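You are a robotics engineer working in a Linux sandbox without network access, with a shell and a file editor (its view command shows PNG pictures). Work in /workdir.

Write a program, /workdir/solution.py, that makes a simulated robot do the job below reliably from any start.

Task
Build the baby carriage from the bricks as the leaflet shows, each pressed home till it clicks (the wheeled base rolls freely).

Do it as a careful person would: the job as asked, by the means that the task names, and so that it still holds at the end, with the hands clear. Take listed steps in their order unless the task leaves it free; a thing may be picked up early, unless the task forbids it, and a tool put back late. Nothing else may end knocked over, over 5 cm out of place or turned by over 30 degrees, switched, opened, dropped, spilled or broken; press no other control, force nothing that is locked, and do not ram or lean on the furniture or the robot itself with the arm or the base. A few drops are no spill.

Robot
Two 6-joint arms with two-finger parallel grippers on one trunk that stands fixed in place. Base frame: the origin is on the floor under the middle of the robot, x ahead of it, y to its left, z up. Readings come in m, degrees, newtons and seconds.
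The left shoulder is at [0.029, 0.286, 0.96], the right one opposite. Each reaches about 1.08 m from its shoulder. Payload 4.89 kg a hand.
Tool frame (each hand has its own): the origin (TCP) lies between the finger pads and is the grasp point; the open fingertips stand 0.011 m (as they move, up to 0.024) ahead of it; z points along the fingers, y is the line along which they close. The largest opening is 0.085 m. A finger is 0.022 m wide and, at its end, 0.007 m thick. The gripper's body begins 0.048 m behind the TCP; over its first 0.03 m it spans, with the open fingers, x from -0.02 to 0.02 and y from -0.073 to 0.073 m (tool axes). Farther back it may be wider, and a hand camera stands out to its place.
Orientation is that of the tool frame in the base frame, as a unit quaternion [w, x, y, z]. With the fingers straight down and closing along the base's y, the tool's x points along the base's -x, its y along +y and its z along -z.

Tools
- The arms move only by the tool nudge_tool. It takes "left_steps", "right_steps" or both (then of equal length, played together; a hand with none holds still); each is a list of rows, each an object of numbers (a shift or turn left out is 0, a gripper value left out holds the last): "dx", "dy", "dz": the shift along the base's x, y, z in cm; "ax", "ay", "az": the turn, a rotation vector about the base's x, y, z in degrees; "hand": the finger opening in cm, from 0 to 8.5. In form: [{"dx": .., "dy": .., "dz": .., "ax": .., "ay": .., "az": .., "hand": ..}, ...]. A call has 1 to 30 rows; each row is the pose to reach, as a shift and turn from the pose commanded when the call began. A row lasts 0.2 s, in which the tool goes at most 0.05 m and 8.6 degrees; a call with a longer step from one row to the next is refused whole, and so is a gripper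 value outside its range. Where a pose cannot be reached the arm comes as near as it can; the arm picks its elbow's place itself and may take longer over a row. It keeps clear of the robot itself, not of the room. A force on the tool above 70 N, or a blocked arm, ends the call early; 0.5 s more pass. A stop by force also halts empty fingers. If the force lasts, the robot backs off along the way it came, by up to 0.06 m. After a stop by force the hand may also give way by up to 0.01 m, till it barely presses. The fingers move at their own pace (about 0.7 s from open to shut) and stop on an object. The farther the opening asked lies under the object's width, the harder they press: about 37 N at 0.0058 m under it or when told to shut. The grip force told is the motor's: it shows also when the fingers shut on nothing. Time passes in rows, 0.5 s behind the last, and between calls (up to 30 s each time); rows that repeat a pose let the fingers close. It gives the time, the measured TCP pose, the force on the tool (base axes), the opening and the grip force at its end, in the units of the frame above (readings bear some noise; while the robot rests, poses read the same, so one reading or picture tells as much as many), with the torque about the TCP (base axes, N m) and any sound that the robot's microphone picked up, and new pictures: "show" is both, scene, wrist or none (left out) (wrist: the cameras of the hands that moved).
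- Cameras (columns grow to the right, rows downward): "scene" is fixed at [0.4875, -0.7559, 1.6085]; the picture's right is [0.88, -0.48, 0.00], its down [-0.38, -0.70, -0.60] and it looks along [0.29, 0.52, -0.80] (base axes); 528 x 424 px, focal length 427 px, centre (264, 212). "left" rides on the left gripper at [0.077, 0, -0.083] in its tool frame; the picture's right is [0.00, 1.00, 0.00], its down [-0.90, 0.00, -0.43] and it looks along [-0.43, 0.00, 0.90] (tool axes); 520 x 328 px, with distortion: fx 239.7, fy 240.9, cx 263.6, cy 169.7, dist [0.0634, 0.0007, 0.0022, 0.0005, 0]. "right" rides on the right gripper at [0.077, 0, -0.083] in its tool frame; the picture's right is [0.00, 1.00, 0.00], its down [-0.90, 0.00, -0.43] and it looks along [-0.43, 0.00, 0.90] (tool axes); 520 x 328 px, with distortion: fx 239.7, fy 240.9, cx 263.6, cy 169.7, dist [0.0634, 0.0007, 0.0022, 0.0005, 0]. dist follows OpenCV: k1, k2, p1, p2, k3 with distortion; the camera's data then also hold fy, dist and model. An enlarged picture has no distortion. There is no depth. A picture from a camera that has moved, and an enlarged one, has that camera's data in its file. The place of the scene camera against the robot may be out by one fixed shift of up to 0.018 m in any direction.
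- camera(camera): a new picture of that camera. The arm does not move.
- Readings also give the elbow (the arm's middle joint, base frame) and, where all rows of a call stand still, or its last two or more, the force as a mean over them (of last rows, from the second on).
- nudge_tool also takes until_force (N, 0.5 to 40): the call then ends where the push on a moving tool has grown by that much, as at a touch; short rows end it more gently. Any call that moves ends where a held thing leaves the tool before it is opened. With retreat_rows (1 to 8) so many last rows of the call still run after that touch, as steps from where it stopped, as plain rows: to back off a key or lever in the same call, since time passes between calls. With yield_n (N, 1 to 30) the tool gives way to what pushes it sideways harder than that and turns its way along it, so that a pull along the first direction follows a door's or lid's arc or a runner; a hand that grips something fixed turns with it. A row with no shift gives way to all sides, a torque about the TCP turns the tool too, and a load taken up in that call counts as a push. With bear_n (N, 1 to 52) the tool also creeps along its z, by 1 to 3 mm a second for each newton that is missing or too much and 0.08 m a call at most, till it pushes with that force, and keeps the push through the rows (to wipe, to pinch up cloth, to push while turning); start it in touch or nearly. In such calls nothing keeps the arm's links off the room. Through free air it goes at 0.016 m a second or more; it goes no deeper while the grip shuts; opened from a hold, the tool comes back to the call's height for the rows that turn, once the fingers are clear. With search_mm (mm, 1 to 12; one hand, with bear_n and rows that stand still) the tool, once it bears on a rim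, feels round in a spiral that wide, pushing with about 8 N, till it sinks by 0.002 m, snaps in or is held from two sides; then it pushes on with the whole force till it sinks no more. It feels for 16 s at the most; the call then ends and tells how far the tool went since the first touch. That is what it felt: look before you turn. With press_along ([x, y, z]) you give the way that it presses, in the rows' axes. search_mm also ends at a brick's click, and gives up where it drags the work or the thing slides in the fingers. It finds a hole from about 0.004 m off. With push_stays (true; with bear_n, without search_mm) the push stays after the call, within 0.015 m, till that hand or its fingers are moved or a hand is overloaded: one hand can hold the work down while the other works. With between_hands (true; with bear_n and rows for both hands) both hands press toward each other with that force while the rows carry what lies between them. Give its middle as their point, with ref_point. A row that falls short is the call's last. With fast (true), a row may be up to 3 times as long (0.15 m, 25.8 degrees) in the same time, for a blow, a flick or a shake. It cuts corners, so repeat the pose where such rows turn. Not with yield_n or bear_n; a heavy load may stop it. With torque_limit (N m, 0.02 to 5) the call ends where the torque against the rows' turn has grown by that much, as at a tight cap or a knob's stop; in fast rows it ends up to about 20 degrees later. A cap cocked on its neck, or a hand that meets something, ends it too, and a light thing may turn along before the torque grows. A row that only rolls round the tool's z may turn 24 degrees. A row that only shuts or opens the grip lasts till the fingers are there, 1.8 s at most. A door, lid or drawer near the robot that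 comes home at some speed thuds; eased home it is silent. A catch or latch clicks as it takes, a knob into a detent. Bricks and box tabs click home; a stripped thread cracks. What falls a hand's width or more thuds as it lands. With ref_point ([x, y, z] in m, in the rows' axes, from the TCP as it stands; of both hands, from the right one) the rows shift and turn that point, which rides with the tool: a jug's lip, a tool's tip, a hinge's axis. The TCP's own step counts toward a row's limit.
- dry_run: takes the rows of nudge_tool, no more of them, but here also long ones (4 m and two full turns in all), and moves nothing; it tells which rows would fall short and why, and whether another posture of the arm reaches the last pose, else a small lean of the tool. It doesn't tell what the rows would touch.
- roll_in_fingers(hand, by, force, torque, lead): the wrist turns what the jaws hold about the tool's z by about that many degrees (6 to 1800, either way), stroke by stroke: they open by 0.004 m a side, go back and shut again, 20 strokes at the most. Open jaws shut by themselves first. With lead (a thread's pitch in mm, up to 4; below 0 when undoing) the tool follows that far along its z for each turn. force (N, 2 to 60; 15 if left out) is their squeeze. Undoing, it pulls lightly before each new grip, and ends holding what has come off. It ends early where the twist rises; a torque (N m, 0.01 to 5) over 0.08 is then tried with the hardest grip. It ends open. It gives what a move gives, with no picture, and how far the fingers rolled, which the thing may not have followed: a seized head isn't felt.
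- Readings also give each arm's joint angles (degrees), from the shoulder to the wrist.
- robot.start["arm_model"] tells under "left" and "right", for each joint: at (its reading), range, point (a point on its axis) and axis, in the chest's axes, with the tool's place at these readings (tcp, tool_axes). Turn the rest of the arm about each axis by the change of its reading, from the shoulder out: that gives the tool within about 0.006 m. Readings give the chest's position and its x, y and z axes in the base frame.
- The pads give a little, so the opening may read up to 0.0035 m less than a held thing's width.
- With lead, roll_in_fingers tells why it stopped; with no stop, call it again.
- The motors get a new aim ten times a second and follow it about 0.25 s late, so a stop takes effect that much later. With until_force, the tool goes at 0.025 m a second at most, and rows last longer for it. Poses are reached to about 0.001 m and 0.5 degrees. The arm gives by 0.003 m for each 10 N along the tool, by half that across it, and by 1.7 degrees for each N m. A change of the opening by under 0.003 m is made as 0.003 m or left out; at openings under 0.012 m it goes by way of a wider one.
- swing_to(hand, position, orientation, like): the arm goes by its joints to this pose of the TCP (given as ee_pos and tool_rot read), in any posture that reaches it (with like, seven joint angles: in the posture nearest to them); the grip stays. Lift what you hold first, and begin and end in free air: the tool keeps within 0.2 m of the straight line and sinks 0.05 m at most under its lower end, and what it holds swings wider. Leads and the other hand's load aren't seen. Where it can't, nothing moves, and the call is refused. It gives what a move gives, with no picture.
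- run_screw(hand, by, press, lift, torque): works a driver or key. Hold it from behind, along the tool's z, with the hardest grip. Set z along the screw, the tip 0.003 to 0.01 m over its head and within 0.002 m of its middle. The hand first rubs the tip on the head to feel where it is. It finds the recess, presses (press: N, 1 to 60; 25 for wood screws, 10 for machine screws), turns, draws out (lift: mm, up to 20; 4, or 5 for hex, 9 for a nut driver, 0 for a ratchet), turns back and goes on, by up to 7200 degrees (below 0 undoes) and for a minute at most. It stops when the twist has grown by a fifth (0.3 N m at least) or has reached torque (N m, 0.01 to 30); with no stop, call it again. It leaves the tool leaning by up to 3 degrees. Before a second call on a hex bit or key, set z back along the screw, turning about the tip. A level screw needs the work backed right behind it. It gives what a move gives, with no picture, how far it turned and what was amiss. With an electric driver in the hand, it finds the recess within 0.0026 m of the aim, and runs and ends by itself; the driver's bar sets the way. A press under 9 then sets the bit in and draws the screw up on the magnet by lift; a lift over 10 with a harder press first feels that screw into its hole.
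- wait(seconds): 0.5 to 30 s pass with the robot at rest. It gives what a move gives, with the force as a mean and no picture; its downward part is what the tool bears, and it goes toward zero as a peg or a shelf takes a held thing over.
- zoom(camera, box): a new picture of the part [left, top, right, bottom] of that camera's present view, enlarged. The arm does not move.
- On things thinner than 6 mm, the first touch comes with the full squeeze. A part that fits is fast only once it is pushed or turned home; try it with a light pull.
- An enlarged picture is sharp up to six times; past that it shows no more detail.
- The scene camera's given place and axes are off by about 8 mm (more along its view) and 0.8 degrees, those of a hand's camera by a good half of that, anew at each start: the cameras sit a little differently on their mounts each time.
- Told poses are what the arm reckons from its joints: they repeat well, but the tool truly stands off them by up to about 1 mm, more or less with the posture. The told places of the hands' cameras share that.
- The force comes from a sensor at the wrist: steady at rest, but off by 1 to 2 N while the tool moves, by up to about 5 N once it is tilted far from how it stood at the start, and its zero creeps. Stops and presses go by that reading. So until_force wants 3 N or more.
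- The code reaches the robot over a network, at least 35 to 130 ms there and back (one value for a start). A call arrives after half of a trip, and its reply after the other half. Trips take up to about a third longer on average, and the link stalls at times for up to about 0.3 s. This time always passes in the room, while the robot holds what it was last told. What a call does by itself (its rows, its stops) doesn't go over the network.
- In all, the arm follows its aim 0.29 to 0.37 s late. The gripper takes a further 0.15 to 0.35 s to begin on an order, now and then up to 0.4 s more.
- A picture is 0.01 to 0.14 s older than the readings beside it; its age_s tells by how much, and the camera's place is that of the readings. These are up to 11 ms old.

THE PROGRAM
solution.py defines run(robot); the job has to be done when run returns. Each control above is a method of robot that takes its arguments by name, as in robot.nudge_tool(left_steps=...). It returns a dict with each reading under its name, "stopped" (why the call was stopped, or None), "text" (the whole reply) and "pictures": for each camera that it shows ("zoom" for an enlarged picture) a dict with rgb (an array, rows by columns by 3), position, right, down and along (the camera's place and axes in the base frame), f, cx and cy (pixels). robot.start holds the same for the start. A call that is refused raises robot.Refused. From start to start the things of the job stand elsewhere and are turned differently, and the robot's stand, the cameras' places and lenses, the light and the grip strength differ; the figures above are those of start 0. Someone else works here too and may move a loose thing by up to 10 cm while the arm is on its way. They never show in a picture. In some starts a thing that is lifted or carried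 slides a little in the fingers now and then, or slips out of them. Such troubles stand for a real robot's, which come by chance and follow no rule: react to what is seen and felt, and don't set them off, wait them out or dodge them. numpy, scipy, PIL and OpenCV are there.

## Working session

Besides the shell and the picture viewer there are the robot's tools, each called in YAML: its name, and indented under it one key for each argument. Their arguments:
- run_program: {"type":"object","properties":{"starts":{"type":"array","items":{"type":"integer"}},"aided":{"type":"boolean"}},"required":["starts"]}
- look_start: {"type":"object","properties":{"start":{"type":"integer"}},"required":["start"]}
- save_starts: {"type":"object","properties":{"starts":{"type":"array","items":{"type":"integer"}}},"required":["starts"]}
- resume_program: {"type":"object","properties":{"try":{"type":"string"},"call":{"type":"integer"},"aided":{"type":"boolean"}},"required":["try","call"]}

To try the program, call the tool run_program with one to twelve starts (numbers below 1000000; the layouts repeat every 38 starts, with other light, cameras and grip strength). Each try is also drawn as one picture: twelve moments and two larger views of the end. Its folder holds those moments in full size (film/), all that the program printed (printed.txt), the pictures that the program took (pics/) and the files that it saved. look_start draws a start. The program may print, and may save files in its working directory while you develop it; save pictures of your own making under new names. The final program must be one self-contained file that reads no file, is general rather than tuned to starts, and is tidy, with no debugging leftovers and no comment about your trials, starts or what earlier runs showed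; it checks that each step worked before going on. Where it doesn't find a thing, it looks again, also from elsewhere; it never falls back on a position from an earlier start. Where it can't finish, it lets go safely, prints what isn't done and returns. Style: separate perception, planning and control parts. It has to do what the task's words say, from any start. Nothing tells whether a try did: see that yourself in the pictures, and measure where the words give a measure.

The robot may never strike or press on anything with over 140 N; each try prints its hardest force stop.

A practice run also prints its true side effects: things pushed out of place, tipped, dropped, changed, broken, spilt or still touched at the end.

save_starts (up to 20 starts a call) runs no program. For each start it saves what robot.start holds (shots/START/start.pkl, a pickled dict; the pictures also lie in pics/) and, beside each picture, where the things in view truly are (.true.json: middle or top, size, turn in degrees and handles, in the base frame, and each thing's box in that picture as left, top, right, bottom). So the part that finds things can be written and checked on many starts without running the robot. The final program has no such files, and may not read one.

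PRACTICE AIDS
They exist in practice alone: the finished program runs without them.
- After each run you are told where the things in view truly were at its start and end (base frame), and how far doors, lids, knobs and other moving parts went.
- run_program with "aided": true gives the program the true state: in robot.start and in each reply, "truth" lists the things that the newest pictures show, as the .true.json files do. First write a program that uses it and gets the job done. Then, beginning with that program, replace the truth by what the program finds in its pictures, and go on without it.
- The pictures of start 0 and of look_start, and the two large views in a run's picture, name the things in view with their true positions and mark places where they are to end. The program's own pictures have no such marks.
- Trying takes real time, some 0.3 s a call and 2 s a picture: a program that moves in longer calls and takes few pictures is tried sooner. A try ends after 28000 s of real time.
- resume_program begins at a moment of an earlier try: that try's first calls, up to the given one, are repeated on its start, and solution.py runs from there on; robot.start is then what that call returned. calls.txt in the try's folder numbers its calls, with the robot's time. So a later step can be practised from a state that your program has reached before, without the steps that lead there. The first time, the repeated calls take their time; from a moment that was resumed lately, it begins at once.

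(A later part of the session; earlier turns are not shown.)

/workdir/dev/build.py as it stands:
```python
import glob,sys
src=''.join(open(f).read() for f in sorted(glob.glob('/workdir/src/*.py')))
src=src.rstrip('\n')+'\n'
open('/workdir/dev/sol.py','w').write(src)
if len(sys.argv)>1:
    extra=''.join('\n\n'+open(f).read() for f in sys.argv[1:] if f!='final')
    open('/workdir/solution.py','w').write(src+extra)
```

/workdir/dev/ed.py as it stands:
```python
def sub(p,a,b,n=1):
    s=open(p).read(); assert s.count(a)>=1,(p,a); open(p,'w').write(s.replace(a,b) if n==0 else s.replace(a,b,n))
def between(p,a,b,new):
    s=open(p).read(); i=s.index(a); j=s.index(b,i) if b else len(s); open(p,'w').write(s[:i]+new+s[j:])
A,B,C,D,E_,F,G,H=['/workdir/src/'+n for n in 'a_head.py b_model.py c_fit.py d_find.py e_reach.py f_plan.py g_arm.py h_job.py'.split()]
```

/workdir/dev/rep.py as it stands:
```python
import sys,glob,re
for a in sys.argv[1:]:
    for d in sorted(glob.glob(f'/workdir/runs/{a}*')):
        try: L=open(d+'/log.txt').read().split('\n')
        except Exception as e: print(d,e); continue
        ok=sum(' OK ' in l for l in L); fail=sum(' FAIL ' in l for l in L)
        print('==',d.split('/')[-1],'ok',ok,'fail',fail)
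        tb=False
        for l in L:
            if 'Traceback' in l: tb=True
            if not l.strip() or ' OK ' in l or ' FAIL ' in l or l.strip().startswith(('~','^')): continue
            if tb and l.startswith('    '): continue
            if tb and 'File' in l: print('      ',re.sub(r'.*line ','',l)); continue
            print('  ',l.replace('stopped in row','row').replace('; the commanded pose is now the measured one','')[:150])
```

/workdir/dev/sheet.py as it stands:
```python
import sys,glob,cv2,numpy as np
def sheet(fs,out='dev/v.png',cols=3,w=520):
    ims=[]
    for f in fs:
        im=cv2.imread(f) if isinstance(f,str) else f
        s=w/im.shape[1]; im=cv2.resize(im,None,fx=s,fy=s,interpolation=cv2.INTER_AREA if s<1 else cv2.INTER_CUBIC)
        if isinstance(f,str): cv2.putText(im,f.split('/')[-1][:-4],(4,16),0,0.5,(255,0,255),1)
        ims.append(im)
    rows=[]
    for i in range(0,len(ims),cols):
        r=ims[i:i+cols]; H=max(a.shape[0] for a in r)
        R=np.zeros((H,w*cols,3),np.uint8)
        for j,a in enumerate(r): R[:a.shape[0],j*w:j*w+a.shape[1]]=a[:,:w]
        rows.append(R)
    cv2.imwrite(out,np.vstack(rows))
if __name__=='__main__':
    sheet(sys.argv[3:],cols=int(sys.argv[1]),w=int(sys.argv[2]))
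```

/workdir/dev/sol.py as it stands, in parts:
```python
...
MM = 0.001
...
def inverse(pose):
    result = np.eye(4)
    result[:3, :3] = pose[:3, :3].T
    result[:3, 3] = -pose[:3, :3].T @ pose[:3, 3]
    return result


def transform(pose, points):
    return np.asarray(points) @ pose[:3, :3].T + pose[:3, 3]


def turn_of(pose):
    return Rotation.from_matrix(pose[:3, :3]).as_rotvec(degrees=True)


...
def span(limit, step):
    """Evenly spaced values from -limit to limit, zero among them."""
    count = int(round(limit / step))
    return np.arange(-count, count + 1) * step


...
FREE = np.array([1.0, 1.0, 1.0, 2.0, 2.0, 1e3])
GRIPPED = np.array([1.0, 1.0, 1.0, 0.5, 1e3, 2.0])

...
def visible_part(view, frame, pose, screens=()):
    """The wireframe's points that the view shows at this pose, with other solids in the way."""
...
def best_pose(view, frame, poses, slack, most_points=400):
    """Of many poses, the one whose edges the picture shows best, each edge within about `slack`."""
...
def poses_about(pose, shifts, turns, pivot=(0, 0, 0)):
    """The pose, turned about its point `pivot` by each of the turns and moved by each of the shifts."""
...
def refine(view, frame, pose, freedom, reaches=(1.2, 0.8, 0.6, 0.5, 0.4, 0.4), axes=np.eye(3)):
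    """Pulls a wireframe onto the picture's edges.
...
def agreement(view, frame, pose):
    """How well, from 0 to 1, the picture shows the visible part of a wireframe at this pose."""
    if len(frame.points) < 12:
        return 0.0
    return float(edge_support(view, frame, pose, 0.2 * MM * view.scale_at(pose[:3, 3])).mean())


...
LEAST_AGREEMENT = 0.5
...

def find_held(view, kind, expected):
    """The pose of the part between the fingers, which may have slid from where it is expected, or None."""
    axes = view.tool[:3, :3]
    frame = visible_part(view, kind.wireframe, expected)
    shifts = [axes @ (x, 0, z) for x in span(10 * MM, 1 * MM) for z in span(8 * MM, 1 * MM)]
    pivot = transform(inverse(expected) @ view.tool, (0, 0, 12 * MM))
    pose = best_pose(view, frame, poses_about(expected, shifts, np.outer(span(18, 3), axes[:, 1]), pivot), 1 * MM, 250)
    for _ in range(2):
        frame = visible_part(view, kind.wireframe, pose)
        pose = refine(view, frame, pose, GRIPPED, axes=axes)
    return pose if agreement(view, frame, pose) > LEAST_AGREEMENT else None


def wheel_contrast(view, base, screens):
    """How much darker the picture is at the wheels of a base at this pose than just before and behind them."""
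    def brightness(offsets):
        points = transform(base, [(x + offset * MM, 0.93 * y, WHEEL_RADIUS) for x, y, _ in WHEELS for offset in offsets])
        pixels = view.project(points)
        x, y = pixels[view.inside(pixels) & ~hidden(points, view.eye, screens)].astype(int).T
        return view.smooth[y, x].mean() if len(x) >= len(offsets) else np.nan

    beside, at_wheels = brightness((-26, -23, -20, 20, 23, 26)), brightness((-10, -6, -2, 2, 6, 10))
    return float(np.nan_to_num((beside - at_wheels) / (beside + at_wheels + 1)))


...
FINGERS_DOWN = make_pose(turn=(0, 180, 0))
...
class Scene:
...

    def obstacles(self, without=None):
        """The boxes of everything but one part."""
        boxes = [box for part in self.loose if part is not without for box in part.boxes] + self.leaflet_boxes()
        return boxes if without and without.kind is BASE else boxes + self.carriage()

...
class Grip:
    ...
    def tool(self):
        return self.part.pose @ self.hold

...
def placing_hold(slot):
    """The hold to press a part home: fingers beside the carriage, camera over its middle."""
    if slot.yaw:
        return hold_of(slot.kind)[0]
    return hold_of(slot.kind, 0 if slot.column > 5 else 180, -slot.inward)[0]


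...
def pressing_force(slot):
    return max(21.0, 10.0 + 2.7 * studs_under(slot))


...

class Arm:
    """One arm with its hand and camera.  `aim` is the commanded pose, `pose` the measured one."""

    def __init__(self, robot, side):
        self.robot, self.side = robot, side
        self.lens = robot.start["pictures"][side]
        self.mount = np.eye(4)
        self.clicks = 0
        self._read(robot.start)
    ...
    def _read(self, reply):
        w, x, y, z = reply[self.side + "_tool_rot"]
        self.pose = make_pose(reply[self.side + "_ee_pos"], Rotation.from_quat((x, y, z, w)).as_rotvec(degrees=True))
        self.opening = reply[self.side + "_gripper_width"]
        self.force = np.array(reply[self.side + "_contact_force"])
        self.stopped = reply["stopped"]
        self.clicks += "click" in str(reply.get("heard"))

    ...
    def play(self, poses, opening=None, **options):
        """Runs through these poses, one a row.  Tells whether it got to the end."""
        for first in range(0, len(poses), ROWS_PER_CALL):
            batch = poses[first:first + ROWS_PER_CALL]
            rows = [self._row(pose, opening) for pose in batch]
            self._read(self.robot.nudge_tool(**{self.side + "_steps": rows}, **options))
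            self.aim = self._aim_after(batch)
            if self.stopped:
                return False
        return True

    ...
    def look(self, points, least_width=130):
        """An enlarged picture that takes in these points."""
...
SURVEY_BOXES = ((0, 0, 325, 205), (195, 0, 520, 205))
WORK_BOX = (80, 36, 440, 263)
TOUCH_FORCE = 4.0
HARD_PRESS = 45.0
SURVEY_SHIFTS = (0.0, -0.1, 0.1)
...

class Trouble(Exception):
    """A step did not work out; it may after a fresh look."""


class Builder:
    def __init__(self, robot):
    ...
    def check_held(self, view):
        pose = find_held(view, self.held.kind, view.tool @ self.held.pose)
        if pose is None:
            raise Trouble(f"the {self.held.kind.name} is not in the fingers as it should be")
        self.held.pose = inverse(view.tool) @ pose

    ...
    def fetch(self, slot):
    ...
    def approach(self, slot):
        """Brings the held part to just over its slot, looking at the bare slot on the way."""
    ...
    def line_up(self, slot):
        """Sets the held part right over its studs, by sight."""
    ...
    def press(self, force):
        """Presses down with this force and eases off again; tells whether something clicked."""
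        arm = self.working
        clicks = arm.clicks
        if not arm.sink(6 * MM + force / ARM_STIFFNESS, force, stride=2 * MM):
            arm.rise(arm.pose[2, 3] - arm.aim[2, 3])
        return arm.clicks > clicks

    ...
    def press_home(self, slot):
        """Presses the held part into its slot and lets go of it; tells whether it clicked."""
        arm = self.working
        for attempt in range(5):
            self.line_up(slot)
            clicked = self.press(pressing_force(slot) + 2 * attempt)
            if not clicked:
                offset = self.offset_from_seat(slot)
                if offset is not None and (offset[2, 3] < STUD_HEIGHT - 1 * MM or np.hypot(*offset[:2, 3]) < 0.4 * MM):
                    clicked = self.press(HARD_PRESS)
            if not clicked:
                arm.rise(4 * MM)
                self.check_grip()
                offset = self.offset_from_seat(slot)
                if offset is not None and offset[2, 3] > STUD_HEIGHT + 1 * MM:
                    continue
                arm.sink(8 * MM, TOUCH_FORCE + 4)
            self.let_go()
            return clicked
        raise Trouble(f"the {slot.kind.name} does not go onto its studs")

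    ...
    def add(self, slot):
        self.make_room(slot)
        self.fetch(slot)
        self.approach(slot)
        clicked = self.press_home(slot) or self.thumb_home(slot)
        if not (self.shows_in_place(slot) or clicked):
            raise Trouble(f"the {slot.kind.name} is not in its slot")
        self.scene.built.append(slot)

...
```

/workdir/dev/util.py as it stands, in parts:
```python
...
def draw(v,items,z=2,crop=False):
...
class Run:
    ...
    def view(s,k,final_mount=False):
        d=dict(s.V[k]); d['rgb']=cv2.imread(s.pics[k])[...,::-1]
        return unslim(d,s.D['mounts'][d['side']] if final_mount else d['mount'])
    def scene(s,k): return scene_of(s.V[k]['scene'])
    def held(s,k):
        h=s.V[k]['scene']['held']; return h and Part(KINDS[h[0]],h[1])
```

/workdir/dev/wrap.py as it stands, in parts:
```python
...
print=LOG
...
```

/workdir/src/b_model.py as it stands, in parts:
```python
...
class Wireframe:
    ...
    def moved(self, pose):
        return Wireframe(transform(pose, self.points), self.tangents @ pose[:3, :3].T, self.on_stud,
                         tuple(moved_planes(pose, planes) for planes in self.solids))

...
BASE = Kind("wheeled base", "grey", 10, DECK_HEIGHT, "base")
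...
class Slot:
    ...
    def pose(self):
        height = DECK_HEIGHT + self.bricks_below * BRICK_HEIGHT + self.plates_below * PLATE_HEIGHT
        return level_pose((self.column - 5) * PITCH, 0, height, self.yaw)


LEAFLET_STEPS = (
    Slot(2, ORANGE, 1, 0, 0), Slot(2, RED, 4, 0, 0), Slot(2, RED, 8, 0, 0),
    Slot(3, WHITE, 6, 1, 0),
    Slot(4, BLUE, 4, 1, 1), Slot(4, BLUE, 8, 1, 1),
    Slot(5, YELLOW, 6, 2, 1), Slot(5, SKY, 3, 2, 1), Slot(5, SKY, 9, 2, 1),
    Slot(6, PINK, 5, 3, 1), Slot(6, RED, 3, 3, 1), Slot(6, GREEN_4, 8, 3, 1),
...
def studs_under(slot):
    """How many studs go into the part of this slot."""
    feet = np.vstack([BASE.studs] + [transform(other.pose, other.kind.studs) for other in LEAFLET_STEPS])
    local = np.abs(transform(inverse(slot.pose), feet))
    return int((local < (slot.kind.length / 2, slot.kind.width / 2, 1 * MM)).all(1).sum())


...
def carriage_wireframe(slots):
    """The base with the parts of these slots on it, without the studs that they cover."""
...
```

```bash
cd /workdir && python3 dev/rep.py 018; grep -h "press" runs/018_start{42,48,40}/log.txt | head -60
```

```text
== 018_start38 ok 17 fail 5
    103.4 #57 v25 moving the yellow 2x4 brick
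    131.1 #72 v27 moving the light blue 2x2 brick
    159.2 #89 v30 moving the wheeled base
    487.7 #319 v73 trouble: the light blue 2x2 brick has slid in the fingers
    529.6 #346 v79 moving the pink 2x2 plate
    648.1 #421 v93      offset [-0.3   0.91  4.36 -0.01 -0.29 -0.71] held [-8.58 -0.78  0.35]
    649.4 #423 v94      offset [-0.06  0.19  6.96 -0.31  0.1  -0.58] held [-8.57 -0.81  0.54]
    702.6 #461 v101 trouble: the green 2x2 slope slipped out of the fingers
    744.9 #499 v109      offset [-0.11 -0.63  5.42  0.27  0.05  0.03] held [ 0.44 -1.32  6.75]
    746.1 #501 v110      offset [-0.75  0.09  9.49  0.3   0.03  0.19] held [ 0.45 -1.22  6.75]
    750.0 #505 v112      offset [-1.16 -0.04  6.7   0.06  0.24  0.12] held [ 1.24 -2.51  7.1 ]
    751.3 #507 v113      offset [-0.23  0.45  9.2   0.27 -0.    0.09] held [ 0.56 -1.81  6.82]
    778.0 #539 v119      offset [ 0.45 -0.39  6.99  0.13  0.69 -0.08] held [ 0.79 -4.34  8.24]
    779.2 #541 v120      offset [-1.78  0.03 11.49 -0.05  0.81 -0.28] held [ 1.5  -4.63  8.38]
    806.3 #573 v126      offset [ 4.7  -0.04  3.54 -0.13  1.25 -0.47] held [-3.6  -1.91  9.38]
    807.5 #575 v127      offset [ 3.69  0.48  6.94 -0.08  1.38 -0.42] held [-3.22 -2.68  9.54]
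    815.1 #581 v129 moving the green 2x3 slope
    966.6 #687 v148 built 17 cpu 80
== 018_start39 ok 8 fail 1
    100.5 #57 v25 moving the red 2x2 brick
    138.6 #75 v28 moving the wheeled base
    258.0 #157 v43      offset [0.05 1.44 4.62 1.52 0.37 0.27] held [-3.56 -1.62  0.31]
    259.1 #159 v44      offset [-0.04  0.23  7.79 -0.34  0.48  0.39] held [-4.54 -0.69 -1.08]
    462.8 #312 v74 trouble: the light blue 2x2 brick has slid in the fingers
    497.0 #333 v79 trouble: the light blue 2x2 brick has slid in the fingers
    530.8 #354 v84 trouble: the light blue 2x2 brick has slid in the fingers
    561.8 #381 v98 looking for: green 2x3 slope
    625.1 #415 v113 trouble: the light blue 2x2 brick has slid in the fingers
    658.7 #436 v118 trouble: the light blue 2x2 brick has slid in the fingers
    692.5 #457 v123 trouble: the light blue 2x2 brick has slid in the fingers
    757.6 #498 v140 trouble: the light blue 2x2 brick has slid in the fingers
    791.4 #519 v145 trouble: the light blue 2x2 brick has slid in the fingers
    791.4 #519 v145 Traceback (most recent call last):
       2024, in run
       2028, in main
       1963, in build
       1956, in persist
   <run_path>.Trouble: too many tries
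    791.4 #519 v145 built 8 cpu 116
== 018_start40 ok 4 fail 2
    114.1 #59 v26 moving the wheeled base
    137.2 #73 v28 moving the yellow 2x4 brick
    254.4 #154 v44      offset [-0.61  0.36  3.66 -0.38  0.17  0.01] held [-4.06  0.44 -0.34]
    255.8 #156 v45      offset [ 0.09  0.86  6.97 -0.39  0.25  0.03] held [-4.17  0.38 -0.43]
    348.5 #229 v59      offset [ 0.21  0.02  2.74  0.38 -0.1   0.1 ] held [ 0.09 -0.97  0.47]
    348.5 #229 v59 Traceback (most recent call last):
       2024, in run
       2028, in main
       1963, in build
       1953, in persist
       1931, in add
       1886, in press_home
       2007, in _pr
       1865, in press
       1502, in sink
       1498, in rise
       1495, in follow
       1483, in play
       1977, in call
       67, in call
       53, in _answer
   Refused: 45.0 is not a number from 0.5 to 40
    348.5 #229 v59 built 4 cpu 45
== 018_start42 ok 5 fail 1
    110.3 #60 v26 moving the wheeled base
    346.3 #219 v55 trouble: the fingers did not close on the blue 2x4 brick
    349.6 #221 v56 moving the blue 2x4 brick
    400.4 #255 v62      offset [-0.21  0.1   0.2   0.18 -0.28 -0.09] held [-10.23  -0.24  -0.13]
    400.4 #255 v62 Traceback (most recent call last):
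       2024, in run
       2028, in main
       1963, in build
       1953, in persist
       1931, in add
       1886, in press_home
       2007, in _pr
       1865, in press
       1502, in sink
       1498, in rise
       1495, in follow
       1483, in play
       1977, in call
       67, in call
       53, in _answer
   Refused: 45.0 is not a number from 0.5 to 40
    400.4 #255 v62 built 5 cpu 47
== 018_start44 ok 17 fail 0
    105.9 #55 v24 moving the green 2x3 brick
    135.4 #70 v26 moving the yellow 2x4 brick
    171.9 #88 v29 moving the wheeled base
    690.4 #435 v96 moving the green 2x2 slope
    821.8 #511 v110 moving the black 2x4 brick
    880.9 #545 v116 built 17 cpu 68
== 018_start48 ok 5 fail 1
    107.2 #57 v25 moving the green 2x3 slope
    137.5 #72 v27 moving the red 2x2 brick
    177.6 #91 v30 moving the wheeled base
    187.5 #94 v31 trouble: no room to take the wheeled base
    202.5 #99 v33 moving the wheeled base
    443.2 #269 v65      offset [-0.07 -0.21 -0.   -0.31  0.67 -0.27] held [-0.88 -1.38 -0.07]
    443.2 #269 v65 Traceback (most recent call last):
       2024, in run
       2028, in main
       1963, in build
       1953, in persist
       1931, in add
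       1886, in press_home
       2007, in _pr
       1865, in press
       1502, in sink
       1498, in rise
       1495, in follow
       1483, in play
       1977, in call
       67, in call
       53, in _answer
   Refused: 45.0 is not a number from 0.5 to 40
    443.2 #269 v65 built 5 cpu 55
 176.4 #96 v31   press l orange round brick 21.0 OK [ 0.13 -0.23  5.7  -0.28  0.04 -0.42] low [ 0.43 -1.11 -0.69] stop True
 208.3 #115 v35   press r red 2x2 brick 21.0 OK [ 0.02 -0.34  5.48  0.02  0.16  0.15] low [-0.94 -0.14  0.57] stop True
 245.3 #144 v41   press r red 2x2 brick 21.0 OK [-0.41  0.09  5.41  0.41 -0.02  0.32] low [-0.53 -0.41  0.02] stop True
 275.7 #162 v45   press r white 2x6 plate 31.6 OK [ 0.21 -0.16  5.02  0.24 -0.    0.18] low [-1.07  0.26 -1.87] stop True
 327.8 #208 v53   press r blue 2x4 brick 26.200000000000003 OK [-0.6  -0.88  5.06  0.08  0.23  0.73] low [-0.89 -0.16 -0.54] stop True
 400.4 #254 v61   press l blue 2x4 brick 26.200000000000003 FAIL [ 0.42 -0.16  5.1  -0.16  0.16  0.08] low [0.8  0.2  0.33] stop True
    clicked = self.press_home(slot) or self.thumb_home(slot)
  File "solution.py", line 1886, in press_home
    clicked = self.press(HARD_PRESS)
    ok=_press(self,force)
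  File "solution.py", line 1865, in press
 266.3 #137 v39   press l orange round brick 21.0 OK [ 0.32 -0.22  5.82  0.    0.16 -0.14] low [ 0.69 -1.55 -0.87] stop True
 296.4 #158 v43   press l red 2x2 brick 21.0 OK [-0.02  0.22  5.25 -0.03 -0.08 -0.15] low [ 0.13 -0.82  0.15] stop True
 330.5 #179 v47   press r red 2x2 brick 21.0 OK [ 0.29 -0.3   5.26 -0.12  0.01 -0.03] low [ 0.83 -0.57 -0.02] stop True
 372.4 #216 v54   press r white 2x6 plate 31.6 OK [-0.34  0.21  4.94 -0.22  0.09  0.2 ] low [ 0.62 -1.11 -3.65] stop True
 410.9 #247 v60   press r blue 2x4 brick 26.200000000000003 OK [-0.31 -0.21  5.58 -0.31  0.29  0.2 ] low [-1.36  0.14 -0.21] stop True
 443.2 #268 v64   press l blue 2x4 brick 26.200000000000003 FAIL [-0.43  0.07  5.32 -0.17  0.39  0.13] low [-1.07 -0.1  -0.08] stop True
    clicked = self.press_home(slot) or self.thumb_home(slot)
  File "solution.py", line 1886, in press_home
    clicked = self.press(HARD_PRESS)
    ok=_press(self,force)
  File "solution.py", line 1865, in press
 183.6 #103 v33   press r orange round brick 21.0 OK [-0.26 -0.22  5.34  0.33  0.3  -0.11] low [-0.65 -0.38 -0.94] stop True
 212.5 #121 v37   press r red 2x2 brick 21.0 OK [-0.24 -0.24  5.53  0.03  0.08  0.27] low [-0.79 -0.37  0.22] stop True
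 254.4 #153 v43   press l red 2x2 brick 21.0 FAIL [-0.25 -0.3   5.13 -0.28  0.05  0.06] low [-0.63 -0.46  3.85] stop True
 262.1 #161 v46   press l red 2x2 brick 23.0 OK [ 0.14 -0.24  4.42 -0.06 -0.06  0.02] low [ 0.21 -0.3  -0.86] stop True
 320.4 #208 v54   press r white 2x6 plate 31.6 OK [ 0.35 -0.14  5.24 -0.14  0.01 -0.49] low [-1.71  0.47 -2.16] stop True
 348.5 #228 v58   press r blue 2x4 brick 26.200000000000003 FAIL [-0.01 -0.35  5.77  0.15  0.23  0.04] low [-1.36 -0.08  2.68] stop True
    clicked = self.press_home(slot) or self.thumb_home(slot)
  File "solution.py", line 1886, in press_home
    clicked = self.press(HARD_PRESS)
    ok=_press(self,force)
  File "solution.py", line 1865, in press
```

```bash
cd /workdir && grep -h "press\|offset" runs/018_start38/log.txt; cat runs/018_start39/log.txt | tail -40
```

```text
 210.0 #119 v35   press l orange round brick 21.0 OK [-0.09 -0.18  5.87  0.24  0.07 -0.08] low [-0.06 -0.2  -0.51] stop True
 242.7 #139 v39   press r red 2x2 brick 21.0 OK [-0.12 -0.09  5.76 -0.44 -0.19  0.4 ] low [0.23 0.8  0.56] stop True
 269.2 #158 v43   press r red 2x2 brick 21.0 OK [-0.07  0.33  4.89  0.16 -0.55  0.24] low [ 0.69  0.16 -1.  ] stop True
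 316.8 #204 v51   press r white 2x6 plate 31.6 OK [ 0.27  1.05  5.51  0.15 -0.1   0.53] low [ 4.    0.04 -1.88] stop True
 350.8 #226 v55   press l blue 2x4 brick 26.200000000000003 OK [-0.07 -0.25  5.93  0.42  0.17 -0.36] low [ 0.84 -0.42 -0.07] stop True
 386.0 #251 v60   press r blue 2x4 brick 26.200000000000003 OK [ 0.26  0.23  5.32 -0.33  0.35  0.18] low [ 1.85 -0.02 -0.44] stop True
 430.1 #281 v65   press l yellow 2x4 brick 31.6 OK [ 0.05 -0.27  6.    0.2   0.26 -0.37] low [-0.7   0.07  0.1 ] stop True
 464.6 #303 v69   press r light blue 2x2 brick 21.0 OK [ 0.29  0.28  5.25 -0.12  0.44 -0.09] low [-1.51  0.13  0.25] stop True
 527.2 #343 v78   press r light blue 2x2 brick 21.0 OK [ 0.4  -0.12  5.13  0.1  -0.05 -0.17] low [-0.   -0.68 -5.84] stop True
 583.8 #379 v84   press l pink 2x2 plate 21.0 OK [-0.07 -0.11  5.34 -0.23 -0.33 -0.38] low [-0.22  0.31 -0.25] stop True
 615.7 #400 v88   press r red 2x2 brick 21.0 OK [-0.02 -0.31  5.29  0.36  0.12  0.01] low [ 0.3   0.25 -0.41] stop True
 648.1 #420 v92   press l green 2x4 brick 31.6 FAIL [-0.29  0.15  4.68  0.02  0.14 -0.45] low [-0.59  0.6   3.79] stop True
 648.1 #421 v93      offset [-0.3   0.91  4.36 -0.01 -0.29 -0.71] held [-8.58 -0.78  0.35]
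 649.4 #423 v94      offset [-0.06  0.19  6.96 -0.31  0.1  -0.58] held [-8.57 -0.81  0.54]
 656.6 #429 v95   press l green 2x4 brick 33.6 OK [ 0.11 -0.22  5.22  0.17  0.23 -0.55] low [-1.41  0.25 -0.06] stop True
 683.6 #449 v99   press l green 2x3 brick 21.0 OK [-0.26 -0.15  5.25  0.04  0.2  -0.15] low [-0.66 -0.21 -0.24] stop True
 744.9 #498 v108   press r green 2x2 slope 21.0 FAIL [ 0.16 -0.24  5.36  0.28  0.02  0.19] low [ 0.46 -0.66  5.26] stop True
 744.9 #499 v109      offset [-0.11 -0.63  5.42  0.27  0.05  0.03] held [ 0.44 -1.32  6.75]
 746.1 #501 v110      offset [-0.75  0.09  9.49  0.3   0.03  0.19] held [ 0.45 -1.22  6.75]
 750.0 #504 v111   press r green 2x2 slope 23.0 FAIL [0.12 0.12 5.43 0.31 0.02 0.1 ] low [0.28 0.1  5.44] stop True
 750.0 #505 v112      offset [-1.16 -0.04  6.7   0.06  0.24  0.12] held [ 1.24 -2.51  7.1 ]
 751.3 #507 v113      offset [-0.23  0.45  9.2   0.27 -0.    0.09] held [ 0.56 -1.81  6.82]
 778.0 #538 v118   press r green 2x2 slope 25.0 FAIL [-0.55  0.21  6.95  0.15 -0.    0.18] low [ 1.19 -0.31  5.46] stop True
 778.0 #539 v119      offset [ 0.45 -0.39  6.99  0.13  0.69 -0.08] held [ 0.79 -4.34  8.24]
 779.2 #541 v120      offset [-1.78  0.03 11.49 -0.05  0.81 -0.28] held [ 1.5  -4.63  8.38]
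 806.3 #572 v125   press r green 2x2 slope 27.0 FAIL [-0.05 -0.34  7.35 -0.22 -0.02 -0.16] low [ 0.74 -0.15  5.14] stop True
 806.3 #573 v126      offset [ 4.7  -0.04  3.54 -0.13  1.25 -0.47] held [-3.6  -1.91  9.38]
 807.5 #575 v127      offset [ 3.69  0.48  6.94 -0.08  1.38 -0.42] held [-3.22 -2.68  9.54]
 812.5 #578 v128   press r green 2x2 slope 29.0 OK [-0.11  0.    5.73  0.27  0.43  0.02] low [1.49 0.   0.06] stop True
 866.7 #612 v134   press r red 2x2 brick 21.0 OK [-0.25 -0.27  5.47  0.    0.1  -0.01] low [-1.96  0.21 -0.97] stop True
 914.4 #644 v140   press l green 2x3 slope 26.200000000000003 OK [-0.18 -0.23  4.98 -0.14 -0.33 -0.6 ] low [-0.24 -0.2  -0.42] stop True
 958.9 #683 v147   press l black 2x4 brick 21.0 OK [-0.21 -0.09  5.37 -0.54 -0.47 -0.55] low [ 0.02  0.62 -0.22] stop True
 100.5 #57 v25 moving the red 2x2 brick
 138.6 #75 v28 moving the wheeled base
 189.5 #107 v33   press l orange round brick 21.0 OK [ 0.14 -0.07  5.49 -0.17 -0.07  0.39] low [-0.27  0.39 -0.71] stop True
 229.3 #137 v38   press r red 2x2 brick 21.0 OK [-0.41  0.12  5.2   0.2   0.18  0.39] low [0.42 0.86 0.09] stop True
 258.0 #156 v42   press l red 2x2 brick 21.0 FAIL [-0.48  0.06  5.69 -0.15  0.52  0.11] low [-0.33  0.02  3.38] stop True
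 258.0 #157 v43      offset [0.05 1.44 4.62 1.52 0.37 0.27] held [-3.56 -1.62  0.31]
 259.1 #159 v44      offset [-0.04  0.23  7.79 -0.34  0.48  0.39] held [-4.54 -0.69 -1.08]
 263.5 #162 v45   press l red 2x2 brick 23.0 OK [ 0.07  0.12  5.74 -0.3   0.46  0.38] low [-0.17 -0.69 -0.15] stop True
 297.3 #183 v49   press r white 2x6 plate 31.6 OK [-0.    0.01  5.8   0.28 -0.19  0.45] low [-3.33 -0.09 -2.88] stop True
 328.7 #202 v53   press l blue 2x4 brick 26.200000000000003 OK [0.08 0.25 5.15 0.43 0.37 0.37] low [-0.2  -0.08 -0.64] stop True
 358.4 #227 v58   press l blue 2x4 brick 26.200000000000003 OK [0.25 0.04 4.72 0.8  0.14 0.5 ] low [-0.22  0.22 -0.27] stop True
 403.6 #273 v66   press l yellow 2x4 brick 31.6 OK [-0.05 -0.43  5.94  0.79 -0.03  0.78] low [ 0.07 -0.43 -0.16] stop True
 436.6 #295 v70   press r light blue 2x2 brick 21.0 OK [-0.22 -0.24  5.14  0.26  0.31  0.07] low [ 0.3  -0.06 -0.46] stop True
 462.8 #312 v74 trouble: the light blue 2x2 brick has slid in the fingers
 497.0 #333 v79 trouble: the light blue 2x2 brick has slid in the fingers
 530.8 #354 v84 trouble: the light blue 2x2 brick has slid in the fingers
 561.8 #381 v98 looking for: green 2x3 slope
 625.1 #415 v113 trouble: the light blue 2x2 brick has slid in the fingers
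 658.7 #436 v118 trouble: the light blue 2x2 brick has slid in the fingers
 692.5 #457 v123 trouble: the light blue 2x2 brick has slid in the fingers
 757.6 #498 v140 trouble: the light blue 2x2 brick has slid in the fingers
 791.4 #519 v145 trouble: the light blue 2x2 brick has slid in the fingers
 791.4 #519 v145 Traceback (most recent call last):
  File "solution.py", line 2024, in run
    try: main(b)
         ~~~~^^^
  File "solution.py", line 2028, in main
    def main(b): b.build()
                 ~~~~~~~^^
  File "solution.py", line 1963, in build
    self.persist(self.add, slot)
    ~~~~~~~~~~~~^^^^^^^^^^^^^^^^
  File "solution.py", line 1956, in persist
    raise Trouble("too many tries")
<run_path>.Trouble: too many tries

 791.4 #519 v145 built 8 cpu 116
```

```bash
cd /workdir && python3 dev/build.py && cat > dev/t22.py <<'E'
from util import *
ims=[]
for name,ks in (('018_start39',(72,73,74)),('018_start38',(72,73,78))):
    R=Run(name)
    for k in ks:
        v=R.view(k); h=R.held(k)
        if h is None: ims.append(draw(v,[],2)); continue
        e=v.tool@h.pose
        p=find_held(v,h.kind,e)
        fr=visible_part(v,h.kind.wireframe,e)
        it=[(fr,e,(0,255,255))]
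        if p is not None:
            f2=visible_part(v,h.kind.wireframe,p); it.append((f2,p)); d=inverse(e)@p
            print(name,k,d[:3,3]*1000,turn_of(d),agreement(v,f2,p),agreement(v,fr,e), 'hold',(h.pose@placing_hold(LEAFLET_STEPS[8]))[:3,3]*1000)
        ims.append(draw(v,it,2))
sheet(ims,'dev/v.png',3,640)
E
python3 dev/t22.py
```

```text
018_start39 73 [-0.173 -0.064  0.355] [0.141 0.318 1.876] 0.8212693929672241 0.7488277554512024 hold [-8.593 -0.383 -0.62 ]
018_start39 74 [-6.118 -0.27   0.689] [ 0.282 12.969 -0.129] 0.7885690927505493 0.6184588074684143 hold [-8.598 -0.123 -1.001]
018_start38 72 [ 0.391 -0.219  0.253] [-0.105 -0.005  0.084] 0.7378499507904053 0.6549172401428223 hold [-4.561 -4.008 -0.574]
018_start38 73 [ -0.275 -11.007  -5.492] [-14.64    0.14   -0.283] 0.5057754516601562 0.51372230052948 hold [-4.728 -3.619 -0.828]
018_start38 78 [-0.049 -6.917 -3.672] [-8.438 -0.033  0.629] 0.5997657179832458 0.5753680467605591 hold [-4.172 -3.899 -0.351]
```

View /workdir/dev/v.png

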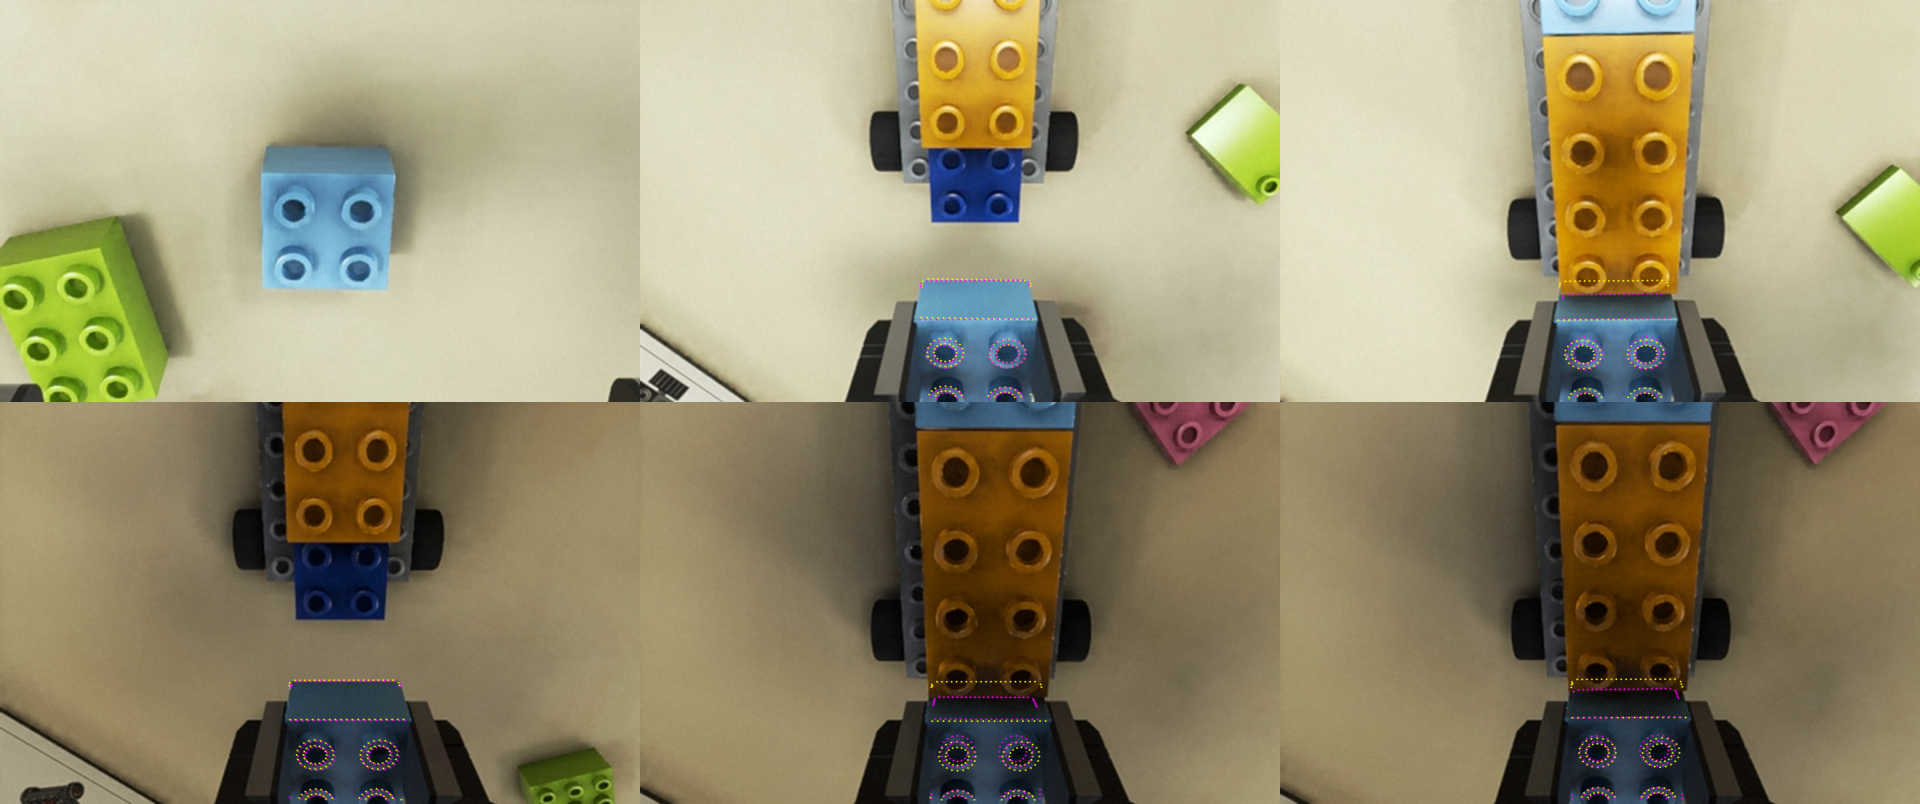

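```bash
cd /workdir && tail -3 runs/018_start42/moves.txt | cut -c1-330; tail -2 runs/018_start48/moves.txt | cut -c1-330;  tail -2 runs/018_start40/moves.txt | cut -c1-330; grep -h "until_force': 26" runs/018_start{38,39,44,42,48}/moves.txt | cut -c1-400; tail -5 runs/018_start42/calls.txt | cut -c1-300
```

```text
 396.5 #252 l 1 [-0.01 -0.04  0.01 -0.    0.   -0.  ]  [0.7599, 0.0646, 0.8329] F [-0.7, 0.4, -0.2] w 0.0316 35.8 
 397.5 #253 l 1 [-0.01 -0.04  0.01  0.    0.   -0.  ]  [0.7595, 0.0634, 0.8329] F [-0.4, 0.4, -0.3] w 0.0316 36.2 
 400.4 #254 l 15 [ 0.    0.   -2.98  0.    0.    0.  ] {'until_force': 26.200000000000003} [0.7597, 0.0629, 0.8281] F [-0.9, 0.7, 2.2] w 0.0316 36.0 ['stopped in row 12 (left hand): the force on the tool changed by as much as was asked; the commanded pose now l']
 440.4 #267 l 1 [-0.01  0.03  0.05  0.    0.    0.  ]  [0.7398, 0.0651, 0.8328] F [-0.6, -0.1, 0.1] w 0.0316 37.9 
 443.2 #268 l 15 [ 0.    0.   -2.98  0.    0.    0.  ] {'until_force': 26.200000000000003} [0.7399, 0.0644, 0.8274] F [-1.7, 0.5, 3.5] w 0.0316 37.5 ['stopped in row 11 (left hand): the force on the tool changed by as much as was asked; the commanded pose now l']
 345.9 #227 r 1 [ 0.03  0.03  0.03  0.   -0.    0.  ]  [0.7521, -0.0706, 0.8332] F [-0.5, -0.2, -0.9] w 0.0316 39.8 
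 348.5 #228 r 15 [ 0.    0.   -2.98 -0.    0.   -0.  ] {'until_force': 26.200000000000003} [0.7529, -0.0695, 0.8301] F [-0.6, 0.0, 0.4] w 0.0316 39.5 ['stopped in row 10 (right hand): the force on the tool changed by as much as was asked; the commanded pose now ']
 350.8 #226 l 15 [ 0.    0.   -2.98  0.    0.    0.  ] {'until_force': 26.200000000000003} [0.7525, -0.0696, 0.828] F [-0.2, 0.2, 2.9] w 0.0316 42.9 ['heard: click', 'stopped in row 12 (left hand): the force on the tool changed by as much as was asked; the commanded pose now l']
 386.0 #251 r 15 [ 0.    0.   -2.98  0.   -0.    0.  ] {'until_force': 26.200000000000003} [0.7964, -0.0255, 0.8277] F [-1.3, 1.1, 2.6] w 0.0316 43.1 ['heard: click', 'stopped in row 12 (right hand): the force on the tool changed by as much as was asked; the commanded pose now ']
 914.4 #644 l 15 [ 0.    0.   -2.98  0.   -0.    0.  ] {'until_force': 26.200000000000003} [0.7937, -0.0282, 0.9041] F [-0.2, 0.5, 4.2] w 0.0316 42.6 ['heard: click', 'stopped in row 12 (left hand): the force on the tool changed by as much as was asked; the commanded pose now l']
 328.7 #202 l 15 [ 0.    0.   -2.98 -0.    0.    0.  ] {'until_force': 26.200000000000003} [0.6899, -0.1507, 0.8279] F [0.5, -0.1, 0.8] w 0.0315 39.4 ['heard: click', 'stopped in row 9 (left hand): the force on the tool changed by as much as was asked; the commanded pose now li']
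 358.4 #227 l 15 [ 0.    0.   -2.98  0.   -0.    0.  ] {'until_force': 26.200000000000003} [0.7304, -0.1085, 0.827] F [0.3, -0.8, 1.3] w 0.0315 40.0 ['heard: click', 'stopped in row 12 (left hand): the force on the tool changed by as much as was asked; the commanded pose now l']
 370.5 #219 r 15 [ 0.    0.   -2.98  0.    0.    0.  ] {'until_force': 26.200000000000003} [0.7467, 0.0687, 0.8271] F [-0.1, -0.6, 2.5] w 0.0316 35.1 ['heard: click', 'stopped in row 12 (right hand): the force on the tool changed by as much as was asked; the commanded pose now ']
 424.4 #259 l 15 [ 0.    0.   -2.98  0.    0.    0.  ] {'until_force': 26.200000000000003} [0.7188, 0.1151, 0.8278] F [0.1, -0.3, 1.6] w 0.0316 34.9 ['heard: click', 'stopped in row 11 (left hand): the force on the tool changed by as much as was asked; the commanded pose now l']
 819.3 #508 l 15 [ 0.    0.   -2.98  0.    0.    0.  ] {'until_force': 26.200000000000003} [0.7221, 0.1103, 0.9042] F [0.1, 0.1, 0.9] w 0.0316 34.7 ['heard: click', 'stopped in row 12 (left hand): the force on the tool changed by as much as was asked; the commanded pose now l']
 327.8 #208 r 15 [ 0.    0.   -2.98  0.    0.    0.  ] {'until_force': 26.200000000000003} [0.7608, 0.0061, 0.828] F [-1.6, -0.2, 2.7] w 0.0316 36.1 ['heard: click', 'stopped in row 12 (right hand): the force on the tool changed by as much as was asked; the commanded pose now ']
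 400.4 #254 l 15 [ 0.    0.   -2.98  0.    0.    0.  ] {'until_force': 26.200000000000003} [0.7597, 0.0629, 0.8281] F [-0.9, 0.7, 2.2] w 0.0316 36.0 ['stopped in row 12 (left hand): the force on the tool changed by as much as was asked; the commanded pose now l']
 410.9 #247 r 15 [ 0.    0.   -2.98 -0.    0.    0.  ] {'until_force': 26.200000000000003} [0.7405, 0.0046, 0.8287] F [-1.1, 0.0, 3.4] w 0.0316 38.1 ['heard: click', 'stopped in row 12 (right hand): the force on the tool changed by as much as was asked; the commanded pose now ']
 443.2 #268 l 15 [ 0.    0.   -2.98  0.    0.    0.  ] {'until_force': 26.200000000000003} [0.7399, 0.0644, 0.8274] F [-1.7, 0.5, 3.5] w 0.0316 37.5 ['stopped in row 11 (left hand): the force on the tool changed by as much as was asked; the commanded pose now l']
251 395.6 s nudge_tool
252 396.5 s nudge_tool
253 397.5 s nudge_tool
254 400.4 s nudge_tool
255 400.5 s zoom
```

```bash
cd /workdir && cat > /tmp/p.py <<'E'
import sys; sys.path.insert(0,'/workdir/dev')
from ed import *
sub(C,"GRIPPED = np.array([1.0, 1.0, 1.0, 0.5, 1e3, 2.0])","GRIPPED = np.array([2 * MM, 1 * MM, 2 * MM, 0.5, 1.0, 2.0])")
between(D,"def find_held(","def wheel_contrast",'''def find_held(view, kind, expected, screens=()):
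    """The pose of the part between the fingers, which may have slid from where it is expected, or None."""
    axes = view.tool[:3, :3]

    def settle(pose):
        for _ in range(2):
            frame = visible_part(view, kind.wireframe, pose, screens)
            pose = refine(view, frame, pose, GRIPPED, axes=axes)
        return pose, agreement(view, frame, pose)

    shifts = [axes @ (x, 0, z) for x in span(10 * MM, 1 * MM) for z in span(8 * MM, 1 * MM)]
    pivot = transform(inverse(expected) @ view.tool, (0, 0, 12 * MM))
    poses = poses_about(expected, shifts, np.outer(span(18, 3), axes[:, 1]), pivot)
    slid, slid_score = settle(best_pose(view, visible_part(view, kind.wireframe, expected, screens), poses, 1 * MM, 250))
    firm, firm_score = settle(expected)
    if max(slid_score, firm_score) < LEAST_AGREEMENT:
        return None
    return slid if slid_score > firm_score + 0.06 else firm


''')
sub(H,"""        pose = find_held(view, self.held.kind, view.tool @ self.held.pose)
""","""        pose = find_held(view, self.held.kind, view.tool @ self.held.pose, self.scene.carriage_solids())
""")
sub(F,"""    def obstacles(self, without=None):""","""    def carriage_solids(self):
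        return () if self.base is None else carriage_wireframe(tuple(self.built)).moved(self.base).solids

    def obstacles(self, without=None):""")
sub(H,"HARD_PRESS = 45.0","HARD_PRESS = 40.0")
sub(H,"WORK_BOX = (80, 36, 440, 263)","WORK_BOX = (80, 52, 440, 279)")
E
python3 /tmp/p.py && python3 dev/build.py && cat > dev/t23.py <<'E'
from util import *
for name in sys.argv[1:]:
    R=Run(name); last=None
    for k in range(len(R.V)):
        h=R.held(k)
        if h is None or h.kind is BASE: last=None; continue
        v=R.view(k)
        if v.focal<330: continue
        sc=R.scene(k)
        if last is None: last=h.pose
        e=v.tool@last
        p=find_held(v,h.kind,e,sc.carriage_solids())
        if p is None: print(name,k,h.kind.name,'NONE'); continue
        d=inverse(last)@inverse(v.tool)@p
        f2=visible_part(v,h.kind.wireframe,p,sc.carriage_solids())
        if np.abs(d[:3,3]).max()>0.0007 or np.abs(turn_of(d)).max()>1.2: print(name,k,h.kind.name,d[:3,3]*1000,turn_of(d),'%.2f'%agreement(v,f2,p),len(f2.points))
        last=inverse(v.tool)@p
E
python3 dev/t23.py 018_start38 018_start39
```

```text
018_start38 38 red 2x2 brick [0.232 1.118 0.666] [0.177 0.084 0.952] 0.68 232
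018_start38 39 red 2x2 brick [-0.076  0.768  0.584] [-0.178  0.008  0.021] 0.67 233
018_start38 46 white 2x6 plate [0.08  0.099 0.753] [0.099 0.003 0.462] 0.78 399
018_start38 54 blue 2x4 brick [ 1.044 -0.259 -0.31 ] [ 0.142  0.32  -0.105] 0.74 300
018_start38 63 yellow 2x4 brick [-1.677 -0.591 -0.556] [-0.125  0.356 -0.08 ] 0.83 288
018_start38 64 yellow 2x4 brick [-0.046  0.117  0.888] [-0.036 -0.035  0.049] 0.83 289
018_start38 68 light blue 2x2 brick [-1.171 -0.091  0.468] [-0.009 -0.013  0.334] 0.74 204
018_start38 75 light blue 2x2 brick [ 0.497 -0.53  -1.053] [-0.087  0.036 -0.085] 0.76 150
018_start38 81 pink 2x2 plate [ 1.111  1.252 -0.725] [-0.006 -0.101 -0.403] 0.77 228
018_start38 83 pink 2x2 plate [-1.181  0.189 -0.899] [0.008 0.059 0.022] 0.77 215
018_start38 87 red 2x2 brick [0.184 0.945 0.448] [-0.401 -0.008  0.965] 0.74 206
018_start38 91 green 2x4 brick [-1.326 -0.374 -0.293] [ 0.031  0.539 -0.051] 0.85 264
018_start38 98 green 2x3 brick [-0.743 -0.539 -0.202] [-0.095  0.58  -0.367] 0.82 226
018_start38 106 green 2x2 slope [-0.277 -0.222  0.974] [ 0.062  0.13  -0.025] 0.80 140
018_start38 107 green 2x2 slope [-0.947  0.275 -0.025] [ 0.008  0.057 -0.022] 0.75 150
018_start38 119 green 2x2 slope [-0.742 -0.024 -1.611] [ 0.051  8.245 -0.162] 0.76 133
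018_start38 120 green 2x2 slope [-1.149  0.224  0.468] [-0.03  -0.025  0.09 ] 0.72 140
018_start38 122 green 2x2 slope [-0.787  0.072  1.014] [ 0.036 -0.441 -0.255] 0.79 144
018_start38 126 green 2x2 slope [ 1.902 -0.374  0.394] [ 0.013  0.746 -0.075] 0.73 130
018_start38 133 red 2x2 brick [-1.085 -0.176 -1.694] [-0.017  0.293  0.029] 0.69 201
018_start38 137 green 2x3 slope [2.061 0.513 0.053] [-0.053 -0.664 -0.596] 0.77 183
018_start38 143 black 2x4 brick [-0.461  1.43  -0.447] [-0.108 -0.172  0.041] 0.72 306
018_start39 32 orange round brick [ 0.147  0.799 -0.471] [-0.091 -0.211 -0.017] 0.67 172
018_start39 33 orange round brick [-0.807  0.236  0.447] [-0.067  0.374 -0.02 ] 0.66 172
018_start39 36 red 2x2 brick [0.124 0.702 0.842] [-0.141  0.084  0.33 ] 0.75 231
018_start39 48 white 2x6 plate [0.787 0.401 0.581] [-0.017 -0.32   0.014] 0.81 406
018_start39 52 blue 2x4 brick [ 1.2   -1.134  0.526] [0.081 0.005 1.267] 0.70 322
018_start39 56 blue 2x4 brick [-1.145 -0.529  0.174] [0.27  0.368 0.942] 0.84 255
018_start39 73 light blue 2x2 brick [-0.184 -0.089  0.281] [0.079 0.167 1.9  ] 0.82 150
018_start39 78 light blue 2x2 brick [-0.358 -0.232  0.16 ] [0.032 0.551 1.239] 0.84 181
018_start39 85 light blue 2x2 brick [-0.077 -0.782 -0.197] [ 0.035 -0.229 -0.027] 0.81 138
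018_start39 124 light blue 2x2 brick [ 0.713 -0.107  0.599] [ 0.033  0.068 -0.041] 0.83 142
018_start39 141 light blue 2x2 brick [ 1.071 -0.093  0.158] [-0.253  0.072 -0.294] 0.83 138
018_start39 145 light blue 2x2 brick [0.001 0.406 0.784] [-0.393  0.018 -0.007] 0.83 142
```

```bash
cd /workdir && cat > dev/t22.py <<'E'
from util import *
ims=[]
R=Run(sys.argv[1])
for k in map(int,sys.argv[2:]):
    v=R.view(k); h=R.held(k); sc=R.scene(k)
    if h is None: ims.append(draw(v,[],2)); continue
    e=v.tool@h.pose
    p=find_held(v,h.kind,e,sc.carriage_solids())
    fr=visible_part(v,h.kind.wireframe,e,sc.carriage_solids())
    it=[(fr,e,(0,255,255))]
    if p is not None:
        f2=visible_part(v,h.kind.wireframe,p,sc.carriage_solids()); it.append((f2,p)); d=inverse(e)@p
        print(k,d[:3,3]*1000,turn_of(d),'%.2f %.2f'%(agreement(v,f2,p),agreement(v,fr,e)), 'pitch',turn_of(h.pose@FINGERS_DOWN))
    ims.append(draw(v,it,2,True))
sheet(ims,'dev/v.png',4,400)
E
python3 dev/t22.py 018_start38 106 107 109 119
```

```text
106 [ 0.876 -0.208 -0.139] [-0.005 -0.4   -0.119] 0.68 0.60 pitch [-0.068  7.61  -0.504]
107 [-0.972  0.294 -0.089] [-0.025  0.029 -0.005] 0.64 0.57 pitch [-0.094  7.146 -0.449]
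109 [-0.284  0.012  0.146] [ 0.024  0.031 -0.115] 0.66 0.67 pitch [-0.151  6.72  -0.353]
119 [ 0.204 -0.122  1.325] [ 0.023  0.768 -0.18 ] 0.76 0.33 pitch [-0.077  7.184 -0.263]
```

View /workdir/dev/v.png

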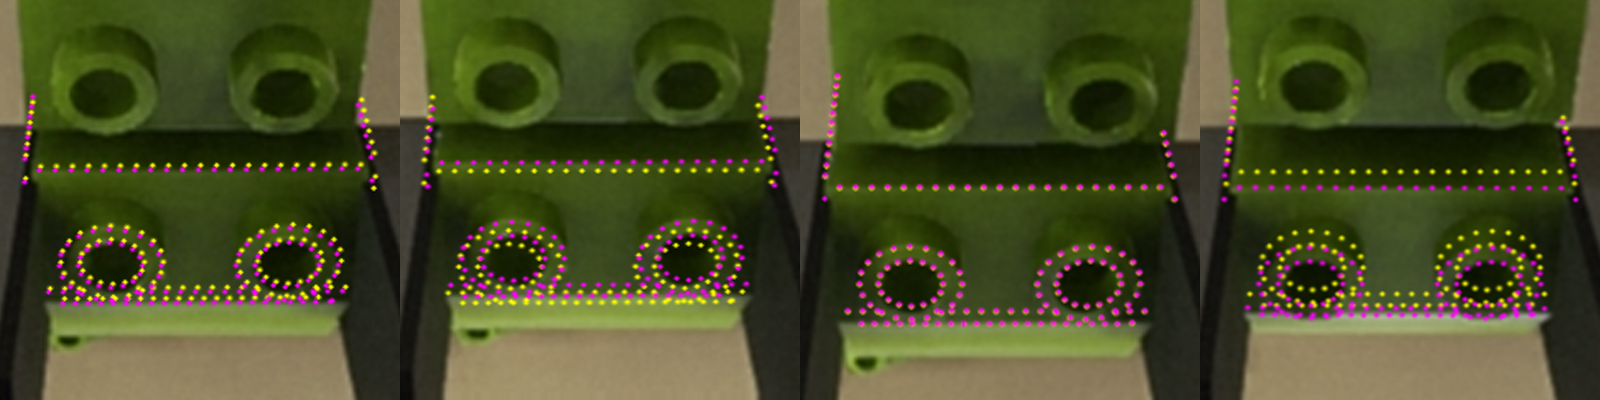

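```bash
cd /workdir && cat > /tmp/p.py <<'E'
import sys; sys.path.insert(0,'/workdir/dev')
from ed import *
sub(H,"""        for attempt in range(5):
            self.line_up(slot)
""","""        for attempt in range(4):
            self.approach(slot)
            self.line_up(slot)
""")
sub(H,"""        self.fetch(slot)
        self.approach(slot)
""","""        self.fetch(slot)
""")
sub(H,'''class Trouble(Exception):
    """A step did not work out; it may after a fresh look."""


''','')
sub(G,'''class Arm:''','''class Trouble(Exception):
    """A step did not work out; it may after a fresh look."""


class Arm:''')
sub(G,"""            self._read(self.robot.nudge_tool(**{self.side + "_steps": rows}, **options))
""","""            try:
                self._read(self.robot.nudge_tool(**{self.side + "_steps": rows}, **options))
            except self.robot.Refused as refusal:
                raise Trouble(f"the move was refused: {refusal}") from refusal
""")
sub(F,"return max(21.0, 10.0 + 2.7 * studs_under(slot))","return min(max(22.0, 10.0 + 3.4 * studs_under(slot)), 34.0)")
sub(H,"self.press(pressing_force(slot) + 2 * attempt)","self.press(pressing_force(slot) + 1.5 * attempt)")
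E
python3 /tmp/p.py && python3 dev/build.py dev/wrap.py
```

```text
(no output)
```

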